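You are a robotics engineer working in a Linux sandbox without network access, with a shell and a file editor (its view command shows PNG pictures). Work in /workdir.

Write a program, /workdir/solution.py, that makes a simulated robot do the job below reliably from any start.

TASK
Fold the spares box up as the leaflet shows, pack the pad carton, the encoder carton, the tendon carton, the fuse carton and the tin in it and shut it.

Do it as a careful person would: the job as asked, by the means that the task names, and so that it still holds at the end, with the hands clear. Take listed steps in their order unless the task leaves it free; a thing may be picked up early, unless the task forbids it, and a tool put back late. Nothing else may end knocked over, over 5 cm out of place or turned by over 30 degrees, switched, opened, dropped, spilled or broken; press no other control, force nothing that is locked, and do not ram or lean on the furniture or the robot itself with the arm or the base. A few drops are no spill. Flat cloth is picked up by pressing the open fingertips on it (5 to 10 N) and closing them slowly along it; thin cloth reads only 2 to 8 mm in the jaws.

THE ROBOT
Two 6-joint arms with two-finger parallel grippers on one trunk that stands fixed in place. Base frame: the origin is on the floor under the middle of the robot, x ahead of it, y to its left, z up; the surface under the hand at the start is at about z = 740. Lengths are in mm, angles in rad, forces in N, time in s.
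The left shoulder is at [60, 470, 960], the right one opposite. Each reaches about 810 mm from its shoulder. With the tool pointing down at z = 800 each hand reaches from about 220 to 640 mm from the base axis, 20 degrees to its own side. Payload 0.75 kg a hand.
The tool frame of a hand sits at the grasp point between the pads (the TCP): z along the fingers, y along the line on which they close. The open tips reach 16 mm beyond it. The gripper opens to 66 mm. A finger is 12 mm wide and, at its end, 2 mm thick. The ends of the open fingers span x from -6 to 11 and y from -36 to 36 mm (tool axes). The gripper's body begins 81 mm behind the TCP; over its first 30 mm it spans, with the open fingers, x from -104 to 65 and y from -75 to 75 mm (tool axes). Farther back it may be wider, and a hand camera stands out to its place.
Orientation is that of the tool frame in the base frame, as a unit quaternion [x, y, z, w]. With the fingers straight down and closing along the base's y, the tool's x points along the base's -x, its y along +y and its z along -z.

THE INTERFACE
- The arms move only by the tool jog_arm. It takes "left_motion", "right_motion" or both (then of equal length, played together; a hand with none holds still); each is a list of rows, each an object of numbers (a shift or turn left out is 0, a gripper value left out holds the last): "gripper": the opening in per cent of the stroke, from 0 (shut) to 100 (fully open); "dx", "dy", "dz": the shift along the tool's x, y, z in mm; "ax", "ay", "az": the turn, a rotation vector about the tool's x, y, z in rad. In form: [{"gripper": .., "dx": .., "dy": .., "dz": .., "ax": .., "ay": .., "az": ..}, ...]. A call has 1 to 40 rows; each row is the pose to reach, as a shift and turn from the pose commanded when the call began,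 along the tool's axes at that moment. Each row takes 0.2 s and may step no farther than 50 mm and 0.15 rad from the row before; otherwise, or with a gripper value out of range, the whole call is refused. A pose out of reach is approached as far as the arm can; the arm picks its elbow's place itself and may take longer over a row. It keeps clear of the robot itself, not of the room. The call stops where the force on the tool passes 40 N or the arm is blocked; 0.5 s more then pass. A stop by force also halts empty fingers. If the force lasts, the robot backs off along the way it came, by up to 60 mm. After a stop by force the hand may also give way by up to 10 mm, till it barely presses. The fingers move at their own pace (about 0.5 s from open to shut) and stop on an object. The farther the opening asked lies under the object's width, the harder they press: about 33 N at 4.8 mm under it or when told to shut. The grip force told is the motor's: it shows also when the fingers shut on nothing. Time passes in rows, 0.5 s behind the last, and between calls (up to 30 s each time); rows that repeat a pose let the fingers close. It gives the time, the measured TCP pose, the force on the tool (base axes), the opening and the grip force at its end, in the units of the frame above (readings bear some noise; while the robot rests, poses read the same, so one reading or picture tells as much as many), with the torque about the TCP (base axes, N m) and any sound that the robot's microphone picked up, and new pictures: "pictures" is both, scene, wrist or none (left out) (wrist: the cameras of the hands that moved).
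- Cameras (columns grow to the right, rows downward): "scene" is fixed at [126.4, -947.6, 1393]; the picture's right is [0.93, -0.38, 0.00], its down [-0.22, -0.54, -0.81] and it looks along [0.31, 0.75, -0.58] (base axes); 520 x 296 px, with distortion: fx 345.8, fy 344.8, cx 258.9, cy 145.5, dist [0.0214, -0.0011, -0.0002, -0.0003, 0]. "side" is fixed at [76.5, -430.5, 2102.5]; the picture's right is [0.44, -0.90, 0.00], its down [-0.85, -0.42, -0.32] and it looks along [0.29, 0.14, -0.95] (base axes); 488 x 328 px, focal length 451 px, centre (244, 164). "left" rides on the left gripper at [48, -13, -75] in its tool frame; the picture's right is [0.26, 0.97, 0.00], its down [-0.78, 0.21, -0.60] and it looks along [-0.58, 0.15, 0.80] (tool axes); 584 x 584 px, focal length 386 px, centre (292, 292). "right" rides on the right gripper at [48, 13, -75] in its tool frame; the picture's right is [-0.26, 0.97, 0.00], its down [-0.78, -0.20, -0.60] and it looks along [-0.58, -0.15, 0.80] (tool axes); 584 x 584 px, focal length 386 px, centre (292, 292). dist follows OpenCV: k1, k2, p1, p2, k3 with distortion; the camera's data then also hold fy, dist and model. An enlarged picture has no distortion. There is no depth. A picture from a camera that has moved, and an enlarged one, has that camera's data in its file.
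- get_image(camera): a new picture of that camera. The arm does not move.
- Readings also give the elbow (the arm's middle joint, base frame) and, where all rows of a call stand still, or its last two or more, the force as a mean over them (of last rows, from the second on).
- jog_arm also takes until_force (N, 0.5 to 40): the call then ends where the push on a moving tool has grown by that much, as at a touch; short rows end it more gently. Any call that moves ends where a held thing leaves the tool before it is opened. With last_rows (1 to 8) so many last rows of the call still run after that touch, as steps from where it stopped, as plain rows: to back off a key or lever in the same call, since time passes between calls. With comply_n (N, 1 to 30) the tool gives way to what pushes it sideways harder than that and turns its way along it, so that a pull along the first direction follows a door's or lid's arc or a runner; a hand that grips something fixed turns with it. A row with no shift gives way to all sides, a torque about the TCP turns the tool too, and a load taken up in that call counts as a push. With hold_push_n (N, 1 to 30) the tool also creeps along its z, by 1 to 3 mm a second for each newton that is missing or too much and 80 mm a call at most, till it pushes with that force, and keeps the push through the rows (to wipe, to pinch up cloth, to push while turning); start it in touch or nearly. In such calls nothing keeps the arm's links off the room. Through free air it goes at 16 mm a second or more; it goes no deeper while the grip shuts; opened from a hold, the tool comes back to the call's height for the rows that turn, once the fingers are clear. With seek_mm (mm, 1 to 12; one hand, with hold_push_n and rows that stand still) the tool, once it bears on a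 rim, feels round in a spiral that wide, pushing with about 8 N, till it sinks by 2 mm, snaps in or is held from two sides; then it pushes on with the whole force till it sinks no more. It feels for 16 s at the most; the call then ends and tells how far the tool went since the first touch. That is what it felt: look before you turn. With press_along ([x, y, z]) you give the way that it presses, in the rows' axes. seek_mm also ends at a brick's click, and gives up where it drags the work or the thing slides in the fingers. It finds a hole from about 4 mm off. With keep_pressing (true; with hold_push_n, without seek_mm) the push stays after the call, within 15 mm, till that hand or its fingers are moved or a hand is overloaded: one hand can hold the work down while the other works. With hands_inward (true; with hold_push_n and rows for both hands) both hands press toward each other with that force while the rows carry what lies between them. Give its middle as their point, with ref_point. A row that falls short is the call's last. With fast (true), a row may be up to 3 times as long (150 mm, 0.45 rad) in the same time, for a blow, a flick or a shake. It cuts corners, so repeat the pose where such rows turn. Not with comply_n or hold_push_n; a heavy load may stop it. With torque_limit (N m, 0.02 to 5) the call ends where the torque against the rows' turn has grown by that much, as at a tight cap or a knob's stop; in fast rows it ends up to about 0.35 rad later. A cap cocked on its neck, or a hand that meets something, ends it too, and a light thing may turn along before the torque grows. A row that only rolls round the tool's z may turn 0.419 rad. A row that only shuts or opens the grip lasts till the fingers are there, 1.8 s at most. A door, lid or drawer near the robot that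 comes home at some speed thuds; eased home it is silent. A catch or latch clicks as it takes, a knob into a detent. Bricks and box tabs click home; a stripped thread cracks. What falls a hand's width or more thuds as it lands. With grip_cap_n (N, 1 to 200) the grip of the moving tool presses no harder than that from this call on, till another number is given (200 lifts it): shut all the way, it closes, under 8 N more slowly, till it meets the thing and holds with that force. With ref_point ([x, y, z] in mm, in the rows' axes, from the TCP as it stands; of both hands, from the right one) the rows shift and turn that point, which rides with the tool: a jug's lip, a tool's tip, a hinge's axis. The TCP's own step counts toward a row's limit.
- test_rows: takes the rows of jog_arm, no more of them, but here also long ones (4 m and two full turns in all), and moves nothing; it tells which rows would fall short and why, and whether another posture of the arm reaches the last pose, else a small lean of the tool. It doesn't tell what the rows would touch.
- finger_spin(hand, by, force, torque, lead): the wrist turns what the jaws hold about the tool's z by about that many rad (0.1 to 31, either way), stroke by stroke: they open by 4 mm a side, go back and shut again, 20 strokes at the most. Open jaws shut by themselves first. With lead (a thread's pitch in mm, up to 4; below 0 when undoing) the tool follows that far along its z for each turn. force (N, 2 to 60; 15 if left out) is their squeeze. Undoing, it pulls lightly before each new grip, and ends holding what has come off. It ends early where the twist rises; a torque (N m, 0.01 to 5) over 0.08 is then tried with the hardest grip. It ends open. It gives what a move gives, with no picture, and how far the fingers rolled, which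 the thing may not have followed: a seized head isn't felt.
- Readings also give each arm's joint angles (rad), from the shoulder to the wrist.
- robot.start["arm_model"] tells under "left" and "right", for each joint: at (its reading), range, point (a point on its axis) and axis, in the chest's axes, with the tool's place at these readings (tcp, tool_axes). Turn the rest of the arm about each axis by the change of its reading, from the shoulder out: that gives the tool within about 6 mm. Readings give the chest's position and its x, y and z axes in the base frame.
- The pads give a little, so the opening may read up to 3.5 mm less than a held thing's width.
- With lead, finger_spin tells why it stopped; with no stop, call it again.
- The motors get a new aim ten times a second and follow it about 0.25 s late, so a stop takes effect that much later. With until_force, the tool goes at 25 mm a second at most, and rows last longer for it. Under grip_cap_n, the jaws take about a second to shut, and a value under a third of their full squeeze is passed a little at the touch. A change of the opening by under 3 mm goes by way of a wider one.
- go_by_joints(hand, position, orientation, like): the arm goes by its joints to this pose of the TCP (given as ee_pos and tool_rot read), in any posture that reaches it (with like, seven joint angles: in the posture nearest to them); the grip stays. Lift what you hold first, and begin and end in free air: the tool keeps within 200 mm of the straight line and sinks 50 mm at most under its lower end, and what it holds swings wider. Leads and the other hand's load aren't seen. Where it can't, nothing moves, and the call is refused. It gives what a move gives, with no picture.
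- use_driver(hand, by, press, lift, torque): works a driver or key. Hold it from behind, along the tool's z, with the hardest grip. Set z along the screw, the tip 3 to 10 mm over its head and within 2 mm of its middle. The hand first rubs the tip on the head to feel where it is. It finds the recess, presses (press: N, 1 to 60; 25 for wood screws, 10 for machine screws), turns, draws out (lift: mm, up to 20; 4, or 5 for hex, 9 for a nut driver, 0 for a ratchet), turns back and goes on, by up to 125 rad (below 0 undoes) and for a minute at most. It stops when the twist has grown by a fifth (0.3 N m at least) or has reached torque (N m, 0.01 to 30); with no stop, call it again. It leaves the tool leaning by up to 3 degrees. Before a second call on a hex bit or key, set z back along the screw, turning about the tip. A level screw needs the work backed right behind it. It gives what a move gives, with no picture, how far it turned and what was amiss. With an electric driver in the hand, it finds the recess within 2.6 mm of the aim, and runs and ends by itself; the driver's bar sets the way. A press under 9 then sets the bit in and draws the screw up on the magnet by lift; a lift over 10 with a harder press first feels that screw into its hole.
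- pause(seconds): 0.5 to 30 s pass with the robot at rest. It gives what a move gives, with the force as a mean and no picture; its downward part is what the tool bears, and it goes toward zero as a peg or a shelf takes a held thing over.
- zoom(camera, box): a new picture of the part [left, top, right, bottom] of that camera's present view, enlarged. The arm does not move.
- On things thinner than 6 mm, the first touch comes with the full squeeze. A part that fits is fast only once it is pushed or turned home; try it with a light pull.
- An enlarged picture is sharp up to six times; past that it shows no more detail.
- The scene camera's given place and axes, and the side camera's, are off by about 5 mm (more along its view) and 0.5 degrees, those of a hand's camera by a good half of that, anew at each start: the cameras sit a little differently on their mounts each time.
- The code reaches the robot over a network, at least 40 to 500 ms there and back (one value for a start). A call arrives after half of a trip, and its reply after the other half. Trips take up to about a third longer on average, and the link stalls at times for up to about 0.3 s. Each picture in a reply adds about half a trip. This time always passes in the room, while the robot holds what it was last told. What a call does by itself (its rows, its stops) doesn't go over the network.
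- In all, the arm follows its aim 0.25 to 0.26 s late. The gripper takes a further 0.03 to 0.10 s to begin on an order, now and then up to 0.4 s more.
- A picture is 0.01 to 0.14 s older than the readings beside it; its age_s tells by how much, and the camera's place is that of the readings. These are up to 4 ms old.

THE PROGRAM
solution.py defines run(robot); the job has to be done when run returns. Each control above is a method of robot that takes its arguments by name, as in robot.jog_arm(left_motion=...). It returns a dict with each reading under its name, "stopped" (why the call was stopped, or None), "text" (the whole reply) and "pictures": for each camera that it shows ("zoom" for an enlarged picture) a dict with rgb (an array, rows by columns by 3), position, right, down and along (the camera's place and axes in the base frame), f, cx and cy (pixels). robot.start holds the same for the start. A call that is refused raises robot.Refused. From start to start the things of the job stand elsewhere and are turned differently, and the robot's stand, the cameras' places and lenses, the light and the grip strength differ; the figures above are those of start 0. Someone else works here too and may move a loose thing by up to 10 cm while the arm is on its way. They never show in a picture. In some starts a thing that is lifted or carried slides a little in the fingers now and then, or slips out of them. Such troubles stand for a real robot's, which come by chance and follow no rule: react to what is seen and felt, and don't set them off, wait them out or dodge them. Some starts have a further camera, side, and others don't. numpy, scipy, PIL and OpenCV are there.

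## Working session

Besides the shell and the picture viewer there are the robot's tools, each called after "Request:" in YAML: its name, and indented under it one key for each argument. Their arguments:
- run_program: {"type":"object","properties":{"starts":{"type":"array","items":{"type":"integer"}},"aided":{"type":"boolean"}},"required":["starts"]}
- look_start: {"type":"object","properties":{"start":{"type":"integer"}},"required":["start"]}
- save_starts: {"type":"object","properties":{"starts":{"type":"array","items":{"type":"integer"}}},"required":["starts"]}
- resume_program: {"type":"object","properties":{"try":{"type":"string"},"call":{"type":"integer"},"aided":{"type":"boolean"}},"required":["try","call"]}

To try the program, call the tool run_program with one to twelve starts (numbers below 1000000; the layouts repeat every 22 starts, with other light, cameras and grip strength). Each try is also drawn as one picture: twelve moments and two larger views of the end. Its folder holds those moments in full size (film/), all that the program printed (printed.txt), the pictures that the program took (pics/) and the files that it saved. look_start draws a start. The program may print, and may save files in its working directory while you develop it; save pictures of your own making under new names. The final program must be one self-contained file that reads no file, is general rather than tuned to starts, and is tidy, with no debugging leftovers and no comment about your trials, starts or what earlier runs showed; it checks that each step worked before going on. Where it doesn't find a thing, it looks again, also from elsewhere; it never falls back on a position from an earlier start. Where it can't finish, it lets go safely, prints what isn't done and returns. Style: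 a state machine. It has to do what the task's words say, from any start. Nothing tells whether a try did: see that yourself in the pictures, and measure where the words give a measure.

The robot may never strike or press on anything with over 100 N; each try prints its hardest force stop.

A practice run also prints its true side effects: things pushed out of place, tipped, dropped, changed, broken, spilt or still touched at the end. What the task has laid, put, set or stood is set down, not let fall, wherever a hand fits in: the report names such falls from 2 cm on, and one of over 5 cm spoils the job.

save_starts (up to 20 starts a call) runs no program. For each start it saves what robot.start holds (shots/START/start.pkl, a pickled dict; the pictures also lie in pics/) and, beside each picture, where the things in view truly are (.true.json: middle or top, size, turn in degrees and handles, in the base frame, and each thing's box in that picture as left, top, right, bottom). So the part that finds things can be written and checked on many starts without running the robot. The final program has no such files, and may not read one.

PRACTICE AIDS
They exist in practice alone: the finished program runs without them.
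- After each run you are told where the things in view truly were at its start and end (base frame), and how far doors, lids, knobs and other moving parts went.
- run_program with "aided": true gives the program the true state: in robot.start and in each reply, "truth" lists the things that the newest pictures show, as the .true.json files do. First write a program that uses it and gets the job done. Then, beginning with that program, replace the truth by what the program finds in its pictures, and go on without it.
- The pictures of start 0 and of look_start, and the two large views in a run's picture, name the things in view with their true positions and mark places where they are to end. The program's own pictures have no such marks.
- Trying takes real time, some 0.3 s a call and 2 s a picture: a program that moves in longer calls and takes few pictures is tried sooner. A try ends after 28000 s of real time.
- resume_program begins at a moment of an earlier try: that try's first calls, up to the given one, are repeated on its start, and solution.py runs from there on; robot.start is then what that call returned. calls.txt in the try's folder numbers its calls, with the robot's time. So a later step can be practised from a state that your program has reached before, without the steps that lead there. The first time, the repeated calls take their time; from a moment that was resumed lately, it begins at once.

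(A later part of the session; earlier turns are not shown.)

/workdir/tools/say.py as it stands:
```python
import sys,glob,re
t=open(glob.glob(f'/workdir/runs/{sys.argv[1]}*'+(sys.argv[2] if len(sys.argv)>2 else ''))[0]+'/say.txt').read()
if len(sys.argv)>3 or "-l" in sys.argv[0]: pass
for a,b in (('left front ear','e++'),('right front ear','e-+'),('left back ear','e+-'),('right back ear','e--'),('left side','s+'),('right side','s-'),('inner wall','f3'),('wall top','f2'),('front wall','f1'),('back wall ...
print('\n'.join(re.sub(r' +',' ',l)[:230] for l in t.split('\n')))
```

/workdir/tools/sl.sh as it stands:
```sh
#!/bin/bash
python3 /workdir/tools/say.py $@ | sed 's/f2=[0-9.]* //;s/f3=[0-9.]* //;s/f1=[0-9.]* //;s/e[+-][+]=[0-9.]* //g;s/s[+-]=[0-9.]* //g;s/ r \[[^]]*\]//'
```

```bash
cd /workdir; tools/sl.sh 062 | sed 's/e[+-]-=[0-9.]* //g'
```

```text
 look 47 48 [ 5.3 2. -0.3]
512 anchor at [ 1.3 85. 27.1] d [ 1.3 1.8 -5.9] w=8.3 g=30.7 F=11 | flap=60.0 w+=92.9 | box [386,-16,741] -179.0
514 clamped at [ 0.6 -308.2 22.1] d [0.6 2.4 0.9] w=1.8 g=31.1 F=12 | flap=62.9 w+=92.9 | box [385,-16,741] -179.0
515 b at [ 1.7 -250.1 160.6] d [ 1.7 -0.2 -0.6] w=1.8 g=30.7 F=10 | flap=51.3 lid=11.8 w+=92.9 | box [386,-17,743] -179.0 tilt 1
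516 b at [ 0.5 -151. 223.6] d [0.5 0.1 0.6] w=1.8 g=30.2 F=17 | flap=41.9 lid=11.7 w+=92.9 | box [387,-17,743] -179.0 tilt 1
521 free at [ 1.8 -287.7 171.2] d [ 1.8 -3.1 4. ] w=49.3 g=None F=0 | flap=59.8 w+=92.9 | box [385,-17,741] -179.0
== snap 521 raised t=None
22.082413194472256
524 stop at [ 4.1 90.5 37.4] d [ 0.9 1. -2.6] w=0.0 g=21.4 F=10 | flap=59.8 w+=92.9 | box [385,-17,741] -179.0
== snap 524 stop t=903.5
roll 3.141592653589793
526 under at [ -1.9 -288. 51.8] d [-1.9 0.6 1.4] w=0.0 g=24.3 F=8 | flap=59.8 w+=92.9 w-=88.7 | box [385,-17,741] -179.0
527 b41 at [ 2.6 -246.3 119.4] d [ 2.6 -2.4 2.8] w=11.8 g=0.1 F=8 | flap=59.8 lid=3.2 w+=92.9 w-=88.7 | box [385,-16,741] -179.0
528 b63 at [ 3.1 -194.1 153.2] d [ 3.1 -2.3 2. ] w=53.8 g=0.0 F=7 | flap=59.7 lid=7.9 w+=92.9 w-=88.7 | box [385,-16,742] -179.0
529 b86 at [ 3.3 -118.7 169. ] d [ 3.3 -2.8 0.3] w=65.0 g=0.1 F=10 | lid=9.4 flap=59.7 w+=92.9 w-=88.7 | box [385,-16,741] -179.0
531 low at [ 2.5 -115.3 79.5] d [ 2.5 -4.2 -0.3] w=65.0 g=None F=0 | lid=6.9 bk=83.3 w+=92.9 | box [385,-16,741] -179.0
== snap 531 low t=None
533 l24 at [ 5.7 -89.9 78.5] d [ 5.7 -3.3 1. ] w=65.0 g=None F=0 | lid=18.4 bk=90.5 w+=92.9 | box [387,-15,741] -179.0
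535 l57 at [ 5.5 -67.5 63.8] d [ 5.5 -1.3 2.4] w=65.1 g=None F=0 | bk=90.5 lid=53.2 flap=59.3 | box [387,-15,741] -179.0
== snap 535 hooked t=None
roll 0
536 off at [ 5.3 141.2 148.9] d [ 1.2 1.6 -1.1] w=0.0 g=21.7 F=7 | bk=90.5 lid=53.5 flap=59.3 w+=92.9 w-=88.7 | box [387,-15,741] -179.0
538 above at [ 2.3 30. 144.4] d [ 2.3 4.1 -2.7] w=65.9 g=None F=0 | flap=83.9 bk=90.5 lid=53.6 w+=92.9 w-=88.7 | box [387,-15,741] -179.0
540 on lid at [ -1.9 64.3 105.5] d [-1.9 -1.2 0.5] w=65.8 g=None F=0 | flap=60.8 bk=90.5 lid=62.4 w+=92.9 w-=88.7 | box [387,-16,741] -178.0
542 folded at [19.4 75.2 91. ] d [19.4 20.9 -2.7] w=38.5 g=None F=0 | flap=31.0 bk=86.4 lid=81.0 w+=91.0 w-=88.7 | box [403,-27,747] 179.0 tilt 4
544 in at [16.9 79.4 63.8] d [16.9 19.3 -4.7] w=37.5 g=None F=0 | flap=31.7 bk=87.1 lid=87.7 w+=90.5 w-=88.7 | box [402,-28,746] 180.0 tilt 3
== snap 544 in t=None
545 opened at [ 3.7 76.9 70.8] d [ 3.7 2.3 -0.6] w=60.6 g=2.1 F=15 | flap=22.1 bk=86.9 lid=83.6 w+=90.5 w-=88.7 | box [395,-22,741] -180.0
547 down at [ 1.6 80.4 51.3] d [1.6 3.5 5.5] w=60.6 g=None F=0 | flap=11.2 bk=87.7 lid=90.4 w+=90.5 w-=88.7 | box [394,-22,741] -179.0
['taken']
== snap 547 down t=None
548 R off at [ -1. -165.6 163.4] d [0.8 0.5 2. ] w=65.0 g=0.0 F=12 | flap=11.2 lid=90.5 w-=88.7 w+=90.5 bk=87.6 | box [394,-22,741] -179.0
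551 free at [ 2.2 80. 135.4] d [ 0.6 -0.1 -1. ] w=59.8 g=None F=0 | flap=31.2 lid=63.9 w-=88.7 w+=90.5 bk=83.2 | box [394,-22,741] -179.0
553 later at [ 3.7 79.3 141.9] d [ 2.1 -0.8 5.5] w=59.8 g=None F=0 | flap=31.3 lid=61.9 w-=88.6 w+=90.5 bk=82.6 | box [394,-22,741] -179.0
== snap 553 end t=None
```

```bash
cd /workdir && ls && wc -l src/*.py ex/lib1.py
```

```text
b
build.py
ex
old
out
pics
runs
shots
solution.py
src
start0
tools
   88 src/a_geom.py
  250 src/b_arm.py
   69 src/c_box.py
  247 src/d_vision.py
   92 src/e_rig.py
   92 src/z_dev.py
  341 ex/lib1.py
 1179 total
```

```bash
cd /workdir && cat ex/lib1.py
```

```text
def begin(g):
    st=g.robot.start; L,R,w=g.left,g.right,g.world
    vs=[View(st['pictures']['scene']),View(st['pictures']['right'],R),View(st['pictures']['left'],L)]
    w.x[:3],sc=find_blank(vs)
    for v in vs: g.observe([v])
    g.travel({L:g.rest(L)}); g.calibrate(R,7); g.fly(R,g.rest(R)); g.calibrate(L,6); g.fly(L,g.rest(L))
    say((w.x[:3]-truebox(g))*[1,1,57],np.degrees(L.zero),np.degrees(R.zero)); snap(g,'cal')

def look(g,arm,tag=''):
    s=where(g,arm); v=g.view(arm); say(tag,s,'\n     ',angles(g,False)); return v

def crease(g,name,station):
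    """frame on the table under the crease: y = way out, z up"""
    _,point,way,_=PANELS[name]; along=np.cross(way,Z)
    return g.world.box@pose(point*(1,1,0)+np.abs(along)*station,np.column_stack([along,way,Z]))

def hand(C,y,z,lean,roll,finger=0.0):
    """lean>0: body leans inward (-y); finger: the point given is this far inward of the middle"""
    h=hand_pose((0,y,z),vec(0,sind(lean),-cosd(lean)),Y)
    return C@shifted(h,h[:3,1]*finger)@turn(Z,roll)


TN={('side',1):'left side',('side',-1):'right side','inner':'inner wall','rim':'wall top','front':'front wall','back':'back wall','lid':'lid','flap':'lid flap',('wing',1):'left lid wing',('wing',-1):'right lid wing',
    ('ear',1,1):'left front ear',('ear',-1,1):'right front ear',('ear',1,-1):'left back ear',('ear',-1,-1):'right back ear'}
def now(g,name): return g.robot.truth.get(TN[name],{}).get('now',0)
def sync(g):
    """dev: take the creases from truth"""
    for n in CREASES: g.world.expect(n,now(g,n),0.3)

def pinch(g,arm,name,W,station,roll,phi,top,a=11,F=15,cap=12,final=None,bias=2,hold=0):
    C=crease(g,name,station); w=g.world
    def S(t,o,cmd=None,f=F,z=0,b=0):
        return (hand(C,-a,2.5+z+2*max(0,sind(t)),t,roll,o/2),o if cmd is None else cmd,-Z*f-C[:3,1]*b,carry(C,(0,-a,2.5)))
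    reach=a+W*cosd(phi)+0.087*W*sind(phi); op=min(66,reach+4); t0=-3.2 if phi<4 else 0
    g.fly(arm,arm.solve(S(0,op,z=75)[0]),op); w.loosen(3); sync(g); g.observe([g.view(arm)]); C=crease(g,name,station)
    g.move(arm,[S(t0,op,z=10)[0]]); g.settle(arm,1.5,2)
    g.follow(arm,[S(t0,op,z=z,f=f) for z,f in ((6,0),(3,0),(1,0),(0,F/3),(0,F*2/3))])
    g.follow(arm,[S(t0,o,op-9) for o in (op-2,op-4,op-4)],grip_cap_n=cap); tell(g,arm,'shut')
    e=arm.width; a=e/2-(np.linalg.inv(C)@arm.pose)[1,3]; h=max(0,W*sind(phi)-2)
    def width(t):
        f=np.linspace(0,150,151); E=np.c_[a+W*cosd(f),W*sind(f)]; ww=np.sqrt(np.maximum((E**2).sum(1)-h*h,1)); th=np.degrees(np.arctan2(E[:,1],E[:,0])-np.arctan2(h,ww))
        return np.interp(t,th,ww)
    ts=np.r_[t0+np.cumsum([0.5,0.5,0.7,1,1.5,2]),np.arange(t0+9,top,3.),top]
    low=width(top)-width(0)+e-6
    for part in np.array_split(ts,2):
        g.follow(arm,[S(t,width(t)-width(0)+e,low,f=F*np.interp(t,[5,30],[1,0.4]),b=bias) for t in part]); tell(g,arm,'%.0f'%part[-1])
    if final is not None:
        g.follow(arm,[S(top,o) for o in np.r_[np.arange(arm.width-4,final+3,-4),final,final]]); tell(g,arm,'final')
    if hold: g.call('pause',seconds=hold); tell(g,arm,'held')
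    o=arm.width; o2=min(66,o+(8 if phi<20 else 25))
    g.follow(arm,[S(top,o,o+4,f=F/3),S(top,o,o+4,f=F/6,z=1),S(top,o+4,o+4,f=0,z=3),S(top,o2,z=8,f=0),S(top*0.8,o2,z=20,f=0)])
    g.move(arm,[S(top/2,66,z=55)[0],S(0,66,z=75)[0]],opening=66,grip_cap_n=200); tell(g,arm,'up')
    return now(g,name)

def stand(g,arm,name,W,station,roll,phi,top,hold=0):
    """grasp a partly raised panel, letting it stand up in the jaws, and fold it over to top"""
    w=g.world; C=crease(g,name,station); h=W*sind(phi)-2; edge=W*cosd(phi)+1.25*sind(phi)
    over=lambda z: hand(C,edge+6,z,0,roll,-33)
    g.fly(arm,arm.solve(over(80)),66); w.loosen(3); sync(g); g.observe([g.view(arm)]); C=crease(g,name,station)
    g.move(arm,[over(14)]); g.move(arm,[over(4)],speed=30)
    steps=[]
    for f in np.r_[phi,phi,np.arange(phi+2,50,4),55,62,70,80,90]:
        o=h/np.tan(np.radians(min(f,89.9)))+2.5/sind(f)-0.087*h*(f<80); zt=W*sind(f)-h+2.5; yb=W*cosd(f)+1.25
        steps.append((hand(C,yb,zt,0,roll,-max(o,2.5)/2),o if f<80 else 0))
    k=len(steps)//2
    g.follow(arm,steps[:k],grip_cap_n=200); g.follow(arm,steps[k:]+steps[-1:]); tell(g,arm,'raised')
    r=W-h; H=lambda f,z=0: hand(C,r*cosd(f),1.25+r*sind(f)+z,f-90,roll)
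    for t in np.linspace(90,top,3)[1:]:
        g.move(arm,[H(f) for f in np.linspace(t-(top-90)/2,t,5)],free=False,spin=0.35)
    for k in range(int(np.ceil(hold/30))): g.call('pause',seconds=min(hold,30))
    tell(g,arm,'held')
    g.move(arm,[H(f) for f in np.linspace(top,85,8)],free=False,spin=0.5)
    g.grip(arm,55); g.move(arm,[shifted(H(90),Z*55)]); tell(g,arm,'free')
    return now(g,name)

def relook(g,arm,d=8):
    g.world.loosen(d); v=g.view(arm); sync(g); m=g.observe([v]); say('   look',m,(g.world.x[:3]-truebox(g))*[1,1,57])

def shift(g,arm,name,roll,target,station=0):
    w=g.world; C=crease(g,name,station); phi=now(g,name); y=45*cosd(phi)
    g.fly(arm,arm.solve(hand(C,y,85,0,roll)),50); relook(g,arm); C=crease(g,name,station)
    g.move(arm,[hand(C,y,14,0,roll)],speed=70); g.follow(arm,[(hand(C,y*k,14,0,roll),o) for k,o in ((1,30),(.7,15),(.3,0),(0,0),(0,0))]); tell(g,arm,'got')
    w.x[:3]=target; C=crease(g,name,station); g.move(arm,[hand(C,0,15,0,roll)],speed=60,spin=0.2); g.settle(arm,2,2); tell(g,arm,'moved')
    g.grip(arm,55); g.move(arm,[hand(C,0,85,0,roll)]); relook(g,arm)

def ear(g,arm,s,e,top,r=36,z=22):
    w=g.world; name=('ear',s,e); phi=now(g,('side',s))
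    def H(f,z,out=0,roll=0,pitch=0):
        T=hand_pose((81.4*s+out*s,(83.2+r)*e,z),vec(0,-e*sind(pitch),-cosd(pitch)),X)@turn(Z,roll)
        return w.box@turn(Z,np.radians(f)*s*e,vec(81.4*s,83.2*e,0))@T
    best=None
    for pitch in (0,-12,-20):
        for roll in (0,np.pi):
            qs=[arm.ik(H(f,z,0,roll,pitch)) for f in np.linspace(0,top,8)]+[arm.ik(H(0,85,8,roll,pitch))]
            if all(q is not None for q in qs) and np.abs(np.diff(np.array(qs[:8])[:,5])).max()<1:
                c=np.abs(np.array(qs)[:,5]).max()+abs(pitch)
                if best is None or c<best[0]: best=(c,roll,pitch)
    _,roll,pitch=best; out=40*cosd(phi); K=lambda f,z,o=0: H(f,z,o,roll,pitch)
    g.fly(arm,arm.solve(K(0,85,out)),45); relook(g,arm)
    g.move(arm,[K(0,z,out)],speed=70); g.follow(arm,[(K(0,z,out*k),o) for k,o in ((1,30),(.7,15),(.3,0),(0,0),(0,0))]); tell(g,arm,f'got {roll:.0f} {pitch}')
    for a,b in ((0,top/2),(top/2,top)):
        g.move(arm,[K(f,z) for f in np.linspace(a,b,8)],speed=50,spin=0.6,free=False); tell(g,arm,'%.0f'%b)
    g.call('pause',seconds=3); g.move(arm,[K(f,z) for f in np.linspace(top,0.6*top,5)],speed=50,spin=0.6,free=False)
    g.grip(arm,25); g.move(arm,[K(0.6*top,90)]); tell(g,arm,'free')

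def wall(g,arm,n,W,station,roll,a=11,top=135):
    phi=now(g,n)
    for k in range(4):
        if phi>18: break
        phi=pinch(g,arm,n,W,station,roll,phi,44,a=a,F=15 if phi<4 else 11,cap=12 if phi<4 else 10,hold=3)
    return stand(g,arm,n,W,station,roll,phi,top,hold=3)

def over(g,arm,name,W,station,roll,phi,top,a=None,r=24,F=6,hold=3):
    """one finger pins the parent, the other pushes the raised panel over"""
    w=g.world; C=crease(g,name,station); a=a or W-5
    def S(t,o,f=F,z=0,b=0):
        return (hand(C,-a,2.5+z+2*max(0,sind(t)),t,roll,o/2),o,-Z*(f+b),carry(C,(0,-a+o*cosd(t)*b/(f+b+1e-6),2.5)))
    def state(f,t):
        d=vec(cosd(f),sind(f)); n=vec(sind(f),-cosd(f)); root=vec(a,-1.25-2*sind(t))+1.25*n; c=vec(cosd(t),sind(t)); up=vec(-sind(t),cosd(t))
        edge=root+W*d; k=-(root@up)/(d@up) if d@up>0.05 else W
        return max(edge@c-0.087*max(0,edge@up),(root+np.clip(k,0,W)*d)@c)
    def tilt(f):
        p=vec(a+r*cosd(f)+1.25*sind(f),-2+r*sind(f)-1.25*cosd(f)); return np.degrees(np.arctan2(p[1],p[0]))
    t0=max([t for t in np.arange(0,tilt(100),1.) if state(phi,t)<60]+[0]); 
    g.fly(arm,arm.solve(S(t0,66,z=80)[0]),66); relook(g,arm,3); C=crease(g,name,station)
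    g.move(arm,[S(t0,66,z=55)[0],S(t0,66,z=10)[0]],speed=70)
    g.follow(arm,[S(t0,66,z=z,f=f) for z,f in ((6,0),(3,0),(1,0),(0,F/2),(0,F))]); tell(g,arm,'down t0=%.0f need %.0f'%(t0,state(phi,t0)))
    fs=np.linspace(phi,top,14); ts=[t0+(tilt(f)-t0)*min(1,i/9) for i,f in enumerate(fs)]
    steps=[S(t0,62.5)]+[S(t,state(f,t),b=max(0,-cosd(f))*5) for f,t in zip(fs,ts)]
    g.follow(arm,steps[:8]); tell(g,arm,'%.0f'%fs[6]); g.follow(arm,steps[8:]+steps[-1:]*int(hold*5)); tell(g,arm,'%.0f t=%.0f o=%.0f'%(top,ts[-1],steps[-1][1]))
    g.follow(arm,[S(t,state(f,t)+1) for f,t in zip(fs[::-2],ts[::-2])]+[S(t0,66)]+[S(t0,66,z=z,f=f) for z,f in ((0,F/2),(1,0),(4,0),(8,0))]); g.move(arm,[S(t0,66,z=80)[0]]); tell(g,arm,'up')
    return now(g,name)

def lean_pose(B,point,toward,lean,roll=0):
    """fingers leaning `lean` degrees with the body toward `toward`; roll 0: camera below"""
    along=-Z*cosd(lean)-toward*sind(lean)
    return B@hand_pose(vec(*point),along,np.cross(along,toward*cosd(lean)-Z*sind(lean)))@turn(Z,roll)

def hold(g,arm,point,toward,lean,roll=0,F=11,opening=0):
    T=lean_pose(g.world.box,(*point,2.5+5*sind(lean)),toward,lean,roll); p=T[:3,3]
    g.fly(arm,arm.solve(shifted(T,Z*85)),opening); g.move(arm,[shifted(T,Z*10)],speed=90)
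    g.follow(arm,[(shifted(T,Z*z),opening,-Z*f,p) for z,f in ((6,0),(3,0),(1,0),(0,F/3),(0,F*2/3),(0,F))]); tell(g,arm,'hold')

def unhold(g,arm):
    T=arm.pose; g.follow(arm,[(shifted(T,Z*z),arm.opening,-Z*f,T[:3,3]) for z,f in ((0,5),(1,0),(4,0))]); g.move(arm,[shifted(T,Z*85)])

def sweep(g,arm,s,e,roll,top=145,lean=20,rho=42,z=27):
    w=g.world
    def S(al,z=z):
        u=81.4-rho*sind(al)-1.25*max(0,-cosd(al)); v=83.2+rho*cosd(al)+6; o=min(66,np.interp(al,[90,125],[103,83])-u) if al>90 else 66
        return lean_pose(w.box,(s*(u+o/2),e*v,z),e*Y,lean,roll),o
    g.fly(arm,arm.solve(S(-45,85)[0]),66); relook(g,arm,3)
    g.move(arm,[S(-45)[0]],speed=90)
    g.follow(arm,[S(al) for al in np.linspace(-45,90,14)]); tell(g,arm,'90')
    g.follow(arm,[S(al) for al in np.linspace(95,top,9)]+[S(top)]*15); tell(g,arm,'top')
    g.follow(arm,[S(al) for al in np.linspace(top,65,8)]); g.move(arm,[S(65,90)[0]]); tell(g,arm,'up')

def relook(g,arm,d=8):
    v=g.view(arm); g.world.x[:3]=truebox(g)+(3.5,1,0); g.world.loosen(2); sync(g); m=g.observe([v]); say('   look',int(m[0]),int(m[1]),(g.world.x[:3]-truebox(g))*[1,1,57])

def on(g,name,angles,G): return folded(angles,g.world.box)[name]@G
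def grip_on(name,r,station,roll,pitch=0):
    _,point,way,_=PANELS[name]
    return hand_pose(point+way*r+np.abs(np.cross(way,Z))*station,-way,-Z)@turn(Y,np.radians(pitch))@turn(Z,roll)

def grab(g,arm,name,W,station,roll,phi,lean=25):
    w=g.world; C=crease(g,name,station); h=min(24,(W*sind(phi)+0.25)/cosd(lean))
    def width(f): al=90-lean-f; return h*np.tan(np.radians(al))+2.5*cosd(al)
    def B(f,o,out=0,z=0):
        y,zz=vec(W*cosd(f),1.25+W*sind(f))-h*vec(sind(lean),cosd(lean))+1.25*vec(cosd(lean),-sind(lean))
        return hand(C,y+out,zz+z,-lean,roll,-o/2)
    o0=min(66,width(phi)+20); out=h*sind(lean)+6
    g.fly(arm,arm.solve(B(phi,o0,out,75)),o0); relook(g,arm); C=crease(g,name,station)
    g.move(arm,[B(phi,o0,out,14)]); g.move(arm,[B(phi,o0,out,3),B(phi,o0,2,2)],speed=30); tell(g,arm,'under')
    os=np.linspace(o0,width(phi),4)[1:]
    g.follow(arm,[(B(phi,o,0,-0.5),o) for o in os]+[(B(phi,os[-1],0,-0.5),0)]*2,grip_cap_n=10); tell(g,arm,'pinched')
    g.follow(arm,[(B(f,width(f)),0) for f in np.r_[np.linspace(phi,90-lean,10)[1:],[90-lean]*3]],grip_cap_n=200); tell(g,arm,'raised')
    if not 1<arm.width<5: raise Trouble('missed')
    return grip_on(name,W-h,station,roll)

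def ear(g,arm,s,e,top,pitch,roll,r=44,z=32):
    w=g.world; phi=now(g,('side',s))
    def K(f,z,out=0):
        T=hand_pose((81.4*s+out*s,(83.2+r)*e,z),vec(0,e*sind(pitch),-cosd(pitch)),X)@turn(Z,roll)
        return w.box@turn(Z,np.radians(f)*s*e,vec(81.4*s,83.2*e,0))@T
    out=42*cosd(phi)
    g.fly(arm,arm.solve(K(0,85,out)),45); relook(g,arm)
    g.move(arm,[K(0,z,out)],speed=70); g.follow(arm,[(K(0,z,out*k),o) for k,o in ((1,30),(.7,15),(.3,0),(0,0),(0,0))]); tell(g,arm,f'got')
    for a,b in ((0,top/2),(top/2,top)):
        g.move(arm,[K(f,z+0.5) for f in np.linspace(a,b,8)],speed=50,spin=0.6,free=False); tell(g,arm,'%.0f'%b)
    g.call('pause',seconds=3); g.move(arm,[K(f,z) for f in np.linspace(top,0.6*top,5)],speed=50,spin=0.6,free=False)
    g.grip(arm,25); g.move(arm,[K(0.6*top,90)]); tell(g,arm,'free')

def devmove(g,arm,name,to):
    t=g.robot.truth[name]; d=rot(Z*np.radians(t['yaw']))@Y; p=vec(*t['centre'][:2],TABLE+5)+(3,1,0)
    T=pick(arm,hand_pose(p,-Z,d)); g.fly(arm,arm.solve(shifted(T,Z*70)),66); g.move(arm,[T]); g.grip(arm,0); tell(g,arm,'item')
    U=T.copy(); U[:2,3]=to; g.move(arm,[shifted(T,Z*50),shifted(U,Z*50),shifted(U,Z*1)]); g.grip(arm,66); g.move(arm,[shifted(U,Z*80)])


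def rollover(g,L,R,roll=0,f1=80,zb=22,stage=0):
    follow=lambda a,st,**k: g.follow(a,st,loose=True,**k)
    w=g.world; C=crease(g,'front',0)
    def A(f1,psi,r=38,F=0,most=46):
        f2=np.interp(f1+psi,[225,270],[8,75]); f3=psi-f2
        a=carry(folded({'front':f1,'rim':f2,'inner':f3})['inner'],(0,144.4+r,0))[1:]-(86.6,0)
        b=vec(1.25+(zb-1.25)/np.tan(np.radians(f1)),zb); d=b-a
        lean=np.clip(np.degrees(np.arctan2(-d[1],d[0])),0,most); o=min(66,d@vec(cosd(lean),-sind(lean))) if lean>0 else d[0]
        if lean==most: o=min(66,(a[1]-zb)/sind(most))
        T=hand(C,a[0],a[1],-lean,roll,o/2)
        return T,o,-Z*F,T[:3,3]
    p1,psi=now(g,'front'),now(g,'inner')+now(g,'rim')
    if stage<1:
        T=A(p1-14,psi,r=36)[0]; g.move(L,[shifted(T,C[:3,1]*25+Z*25),T],opening=66); tell(g,L,'outside')
        follow(L,[A(f,psi,r=36) for f in np.linspace(p1-8,f1,8)]); tell(g,L,'f1')
        follow(L,[A(f1,p) for p in np.linspace(psi+5,80,8)]); tell(g,L,'psi=80')
        follow(L,[A(f1,p) for p in np.linspace(85,105,5)]); tell(g,L,'psi=105')
    follow(L,[A(f1,p) for p in np.linspace(118,130,3)]); tell(g,L,'psi=130'); g.view(L)
    snap(g,'psi130')
    unhold(g,R); g.fly(R,g.rest(R)); tell(g,L,'alone')
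    follow(L,[A(f,p,F=2) for f,p in zip(np.linspace(f1,85,5),np.linspace(134,150,5))]); tell(g,L,'psi=150')
    follow(L,[A(f,p,F=3) for f,p in zip(np.linspace(86,88,5),np.linspace(153,165,5))]); tell(g,L,'psi=165'); g.view(L)
    follow(L,[A(f,p,F=4) for f,p in zip(np.linspace(88,90,5),np.linspace(168,180,5))]); tell(g,L,'psi=180'); say(heard(g))
    T=hand(C,-3.4,14,0,roll); follow(L,[(T,o,-Z*4,T[:3,3]) for o in (6,4,4,4)]); tell(g,L,'shut'); say(heard(g)); g.view(L)
    snap(g,'squeezed')
    g.grip(L,40); g.move(L,[shifted(T,Z*70)]); tell(g,L,'free'); g.view(L)

def heard(g): return [l for l in g.reply['text'].split('\n') if not l.startswith(('left','right','chest','time'))]

def fold(g,arm,name,W,station,roll,phi,top,lean=25,F=0):
    G=grab(g,arm,name,W,station,roll,phi,lean); C=crease(g,name,station)
    r=(G[:3,3]-PANELS[name][1])@PANELS[name][2]
    def S(f,t,o,cmd=None,F=0,z=0):
        T=hand(C,r*cosd(f)+1.25*sind(f),1.25+r*sind(f)-1.25*cosd(f)+z,t,roll,-o/2); return T,o if cmd is None else cmd,-Z*F,T[:3,3]
    g.follow(arm,[S(f,f-90,2.5,0) for f in np.linspace(90-lean,132,14)[1:]]); tell(g,arm,'132')
    g.follow(arm,[S(f,t,o) for f,t,o in zip((133,134,135,136,137,138,139),(41,36,29,22,15,8,0),(8,12,16,20,25,30,34))],loose=True); tell(g,arm,'upright')
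    g.follow(arm,[S(f,0,34,F=F*k) for f,k in zip(np.linspace(141,top,6),np.linspace(0,1,6))]+[S(top,0,34,F=F)]*14,loose=True); tell(g,arm,'top')
    g.follow(arm,[S(f,0,34) for f in np.linspace(top,top*0.58,8)],loose=True); g.move(arm,[S(top*0.58,0,34,z=55)[0]]); tell(g,arm,'up')
    return now(g,name)

def over2(g,arm,name,W,station,roll,phi,top,back=0,a=48,r=22,F=5,hold=3):
    C=crease(g,name,station)
    def S(t,o,f=F,z=0,b=0,bk=0):
        p=carry(C,(0,-a,2.5)); up=folded({'back':bk},g.world.box)['back']@np.linalg.inv(g.world.box)
        return (shifted(hand(C,-a,2.5+z+2*max(0,sind(t)),t,roll,o/2),carry(up,p)-p),o,-Z*(f+b),carry(C,(0,-a+o*cosd(t)*b/(f+b+1e-6),2.5)))
    def state(f,t):
        d=vec(cosd(f),sind(f)); n=vec(sind(f),-cosd(f)); root=vec(a,-1.25-2*sind(t))+1.25*n; c=vec(cosd(t),sind(t)); up=vec(-sind(t),cosd(t))
        edge=root+W*d; k=-(root@up)/(d@up) if d@up>0.05 else W
        return max(edge@c-0.087*max(0,edge@up),(root+np.clip(k,0,W)*d)@c) if f<140 else np.hypot(*(root+r*d))
    def tilt(f):
        p=vec(a+r*cosd(f)+1.25*sind(f),-1+r*sind(f)-1.25*cosd(f)+np.interp(f,[160,175],[0,1.5])); return np.degrees(np.arctan2(p[1],p[0]))
    t0=max([t for t in np.arange(0,tilt(100),1.) if state(phi,t)<61]+[0])
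    g.fly(arm,arm.solve(S(t0,66,z=80,bk=back)[0]),66); relook(g,arm,3); C=crease(g,name,station)
    g.move(arm,[S(t0,66,z=55,bk=back)[0],S(t0,66,z=8,bk=back)[0]]+[S(t0,66,z=8,bk=b)[0] for b in np.linspace(back,0,4)[1:]],speed=70)
    g.follow(arm,[S(t0,66,z=z,f=f) for z,f in ((6,0),(3,0),(1,0),(0,F/2),(0,F))]); tell(g,arm,'down t0=%.0f need %.0f'%(t0,state(phi,t0)))
    fs=np.linspace(phi,top,14); ts=[t0+(tilt(f)-t0)*min(1,i/7) for i,f in enumerate(fs)]
    steps=[S(t0,62.5)]+[S(t,state(f,t),f=F*np.interp(f,[130,160],[1,0.2]),b=max(0,-cosd(f))*3) for f,t in zip(fs,ts)]
    g.follow(arm,steps[:8]); tell(g,arm,'%.0f'%fs[6]); g.follow(arm,steps[8:]+steps[-1:]*int(hold*5)); tell(g,arm,'%.0f t=%.0f o=%.0f'%(top,ts[-1],steps[-1][1]))
    g.follow(arm,[S(t,state(f,t)+1) for f,t in zip(fs[::-2],ts[::-2])]+[S(t0,66)]+[S(t0,66,z=z,f=f) for z,f in ((0,F/2),(1,0),(4,0),(8,0))])
    g.move(arm,[S(t0,66,z=8,bk=b)[0] for b in np.linspace(0,back,4)[1:]]+[S(t0,66,z=80,bk=back)[0]]); tell(g,arm,'up')
    return now(g,name)

def shut(g,back,d=40,lean=50):
    L,R,w=g.left,g.right,g.world
    def P(b,l,dist,off,lean):
        p=carry(folded({'back':b,'lid':l})['lid'],(0,-137.5-dist,-off)); return lean_pose(w.box,p,-Y,lean,np.pi)
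    def K(b,gap=0):
        T=P(b,0,163.8,0,np.interp(b,[15,40],[40,lean])); return shifted(T,T[:3,2]*20-T[:3,0]*(12+gap))
    g.fly(R,R.solve(shifted(K(back,15),vec(0,-30,50))),0); g.move(R,[K(back,15)]); tell(g,R,'under')
    for part in np.array_split(np.linspace(back,88,9),3): g.move(R,[K(b) for b in part],speed=70,free=False); tell(g,R,'b%d'%part[-1])
    g.move(R,[P(88,0,120,8,lean),P(90,0,d,5,lean)],speed=70,free=False); tell(g,R,'low'); g.view(); snap(g,'low')
    for part in ((10,20,30),(38,46,54),(60,66,72),(76,80,84)):
        g.move(R,[P(90,l,d,3,lean-l*0.3) for l in part],speed=25,spin=0.3,free=False); g.view(); tell(g,R,'l%d'%part[-1]); say(heard(g))
        if part[-1]==54:
            snap(g,'hooked'); g.grip(L,20); T=L.aimed; g.move(L,[shifted(T,-T[:3,2]*50),shifted(T,vec(0,130,70))]); tell(g,L,'away')
    snap(g,'nearly')
    g.move(R,[P(90,87,130,2,15)],speed=50,free=False); tell(g,R,'front'); say(heard(g))
    T=P(90,90,130,1,15); g.follow(R,[(T,0,-Z*f,T[:3,3]) for f in (1,3,5)+(5,)*15]); tell(g,R,'pressed'); say(heard(g)); snap(g,'pressed')
    unhold(g,R); g.view(); tell(g,R,'free'); say(heard(g)); g.call('pause',seconds=5); tell(g,R,'later')

def clamp(g,arm,s=-1,v=68,lean=35,roll=np.pi):
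    T=lean_pose(g.world.box,(81.4*s,v,33),Y,lean,roll)
    g.move(arm,[shifted(T,Z*60)],opening=30); g.move(arm,[T],speed=60); g.grip(arm,0); tell(g,arm,'clamp')

SLOT={'pad carton':(-34,-40,40,0),'tendon carton':(-34,33,36,0),'encoder carton':(28,-50,42,0),'tin':(28,1,43,0),'fuse carton':(28,43,50,1)}
def devpack(g,arm,name):
    t=g.robot.truth[name]; u,v,wd,long=SLOT[name]; p=vec(*t['centre'][:2],TABLE+5)+(3,1,0); best=None
    yaws=np.arange(0,360,15) if name=='tin' else t['yaw']+90*long+vec(0,180)
    for lean in (0,10,-10,20,-20,28,-28):
        for yaw in yaws:
            for flip in (0,180):
                H=hand_pose((0,0,0),-Z,Y)@turn(Y,np.radians(lean))
                T=pose(p,rot(Z*np.radians(yaw)))@H; U=g.world.box@pose((u,v,8.5),rot(Z*np.radians(90+flip)))@H
                qs=[arm.ik(shifted(A,Z*z),0.1) for A in (T,U) for z in (0,75)]
                if all(q is not None for q in qs):
                    c=abs(lean)+5*abs(qs[0][5]-qs[2][5])+max(0,np.linalg.norm(arm.chain(qs[2])[2][3]-arm.shoulder)-560)
                    if best is None or c<best[0]: best=(c,T,U,lean)
    if best is None: say('no way',name); return
    _,T,U,lean=best; g.fly(arm,arm.solve(shifted(T,Z*75)),66); g.move(arm,[T]); g.grip(arm,0); tell(g,arm,name+' %d'%lean)
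    g.move(arm,[shifted(T,Z*75)]); g.fly(arm,arm.solve(shifted(U,Z*75))); g.move(arm,[shifted(U,Z*6)]); g.settle(arm,1.5,2); g.move(arm,[U],speed=30); g.grip(arm,arm.width+10); tell(g,arm,'set'); g.move(arm,[shifted(U,Z*75)])

def rollfor(arm,f):
    c=[(np.abs([q[5] for q in qs]).max(),r) for r in (0,np.pi) for qs in [[arm.ik(T) for T in f(r)]] if all(q is not None for q in qs)]
    return min(c)[1]

def lidpt(b,l,d,off=0,f=0,r=None):
    F=folded({'back':b,'lid':l,'flap':f})
    return carry(F['lid'],(0,-137.5-d,-off))[1:] if r is None else carry(F['flap'],(0,-301.3-r,-off))[1:]

def shovel(g,back):
    L,R,w=g.left,g.right,g.world
    def A(p,lean,o,roll): return hand(crease(g,'back',0),-86.7-p[0],p[1],-lean,roll,o/2),o
    def K(b,gap,roll):
        lean=np.interp(b,[15,40],[42,50]); p=lidpt(b,0,163.8)+20*vec(sind(lean),-cosd(lean))+(11+gap)*vec(-cosd(lean),-sind(lean))
        return A(p,lean,np.interp(b,[35,70],[0,66]),roll)
    end=lambda r: A(lidpt(90,57,55),41,66,r)
    roll=rollfor(R,lambda r:[K(b,0,r)[0] for b in (back,60,88)]+[end(r)[0]]); say('roll',roll)
    T=K(back,12,roll)[0]; g.fly(R,R.solve(shifted(T,vec(0,-30,50))),0); g.move(R,[T]); tell(g,R,'under')
    for part in np.array_split(np.linspace(back,86,24),3): g.follow(R,[K(b,0,roll) for b in part]); tell(g,R,'b%d'%part[-1])
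    g.move(R,[A(lidpt(88,0,120,4),50,66,roll)[0],A(lidpt(90,0,53,2),50,66,roll)[0]],speed=60,free=False); g.view(); tell(g,R,'low'); snap(g,'low')
    for part in ((8,16,24),(32,40,46,52,57)):
        g.move(R,[A(lidpt(90,l,55,0),np.interp(l,[30,57],[50,41]),66,roll)[0] for l in part],speed=30,free=False); g.view(); tell(g,R,'l%d'%part[-1])
    snap(g,'hooked')

def tuck(g):
    L,R,w=g.left,g.right,g.world; C=crease(g,'front',0)
    def V(l,f,roll,gap=0,d=134,r=20,F=0):
        a=lidpt(90,l,d); b=lidpt(90,l,0,gap,f,r); e=b-a; lean=np.degrees(np.arctan2(-e[1],e[0])); o=np.linalg.norm(e)
        T=hand(C,a[0]-86.6,a[1],-lean,roll,o/2); return T,o
    def A(l,lean,o,roll,d=134,F=0):
        a=lidpt(90,l,d); T=hand(C,a[0]-86.6,a[1],-lean,roll,o/2); return T,o,-Z*F,carry(w.box,(0,*a))
    roll=rollfor(L,lambda r:[A(40,0,66,r)[0],V(62,60,r)[0],V(80,105,r)[0],A(92,10,66,r)[0]]); say('roll',roll)
    g.move(L,[shifted(L.aimed,vec(0,40,20)),shifted(L.aimed,vec(0,50,110))]); tell(g,L,'off'); g.fly(L,L.solve(A(38,20,66,roll)[0]),66); g.view(L); tell(g,L,'above')
    g.move(L,[A(l,lean,66,roll)[0] for l,lean in ((48,15),(56,12),(64,12))],speed=50,free=False); g.view(); tell(g,L,'on lid')
    g.follow(L,[V(64,60,roll,gap) for gap in (12,8,4,0)]+[V(l,f,roll) for l,f in zip(np.linspace(64,70,10),np.linspace(64,106,10))],loose=True); g.view(); tell(g,L,'folded')
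    g.follow(L,[V(l,f,roll) for l,f in zip(np.linspace(71,80,8),np.linspace(106,102,8))],loose=True); g.view(); tell(g,L,'in'); snap(g,'in')
    T,o=V(80,102,roll); lean=np.degrees(np.arccos(-T[2,2]))
    g.follow(L,[A(80,a,b,roll) for a,b in zip(np.linspace(lean,10,6),np.linspace(o,60,6))],loose=True); tell(g,L,'opened')
    g.follow(L,[A(l,10,60,roll,F=F) for l,F in zip(np.linspace(81,91,8),np.linspace(0,3,8))]+[A(91,10,60,roll,F=3)]*5,loose=True); g.view(); tell(g,L,'down'); say(heard(g)); snap(g,'down')
    g.move(R,[shifted(R.aimed,vec(0,-40,40)),shifted(R.aimed,vec(0,-100,100))]); tell(g,R,'R off')
    unhold(g,L); g.view(); tell(g,L,'free'); g.call('pause',seconds=20); g.view(L); tell(g,L,'later')
```

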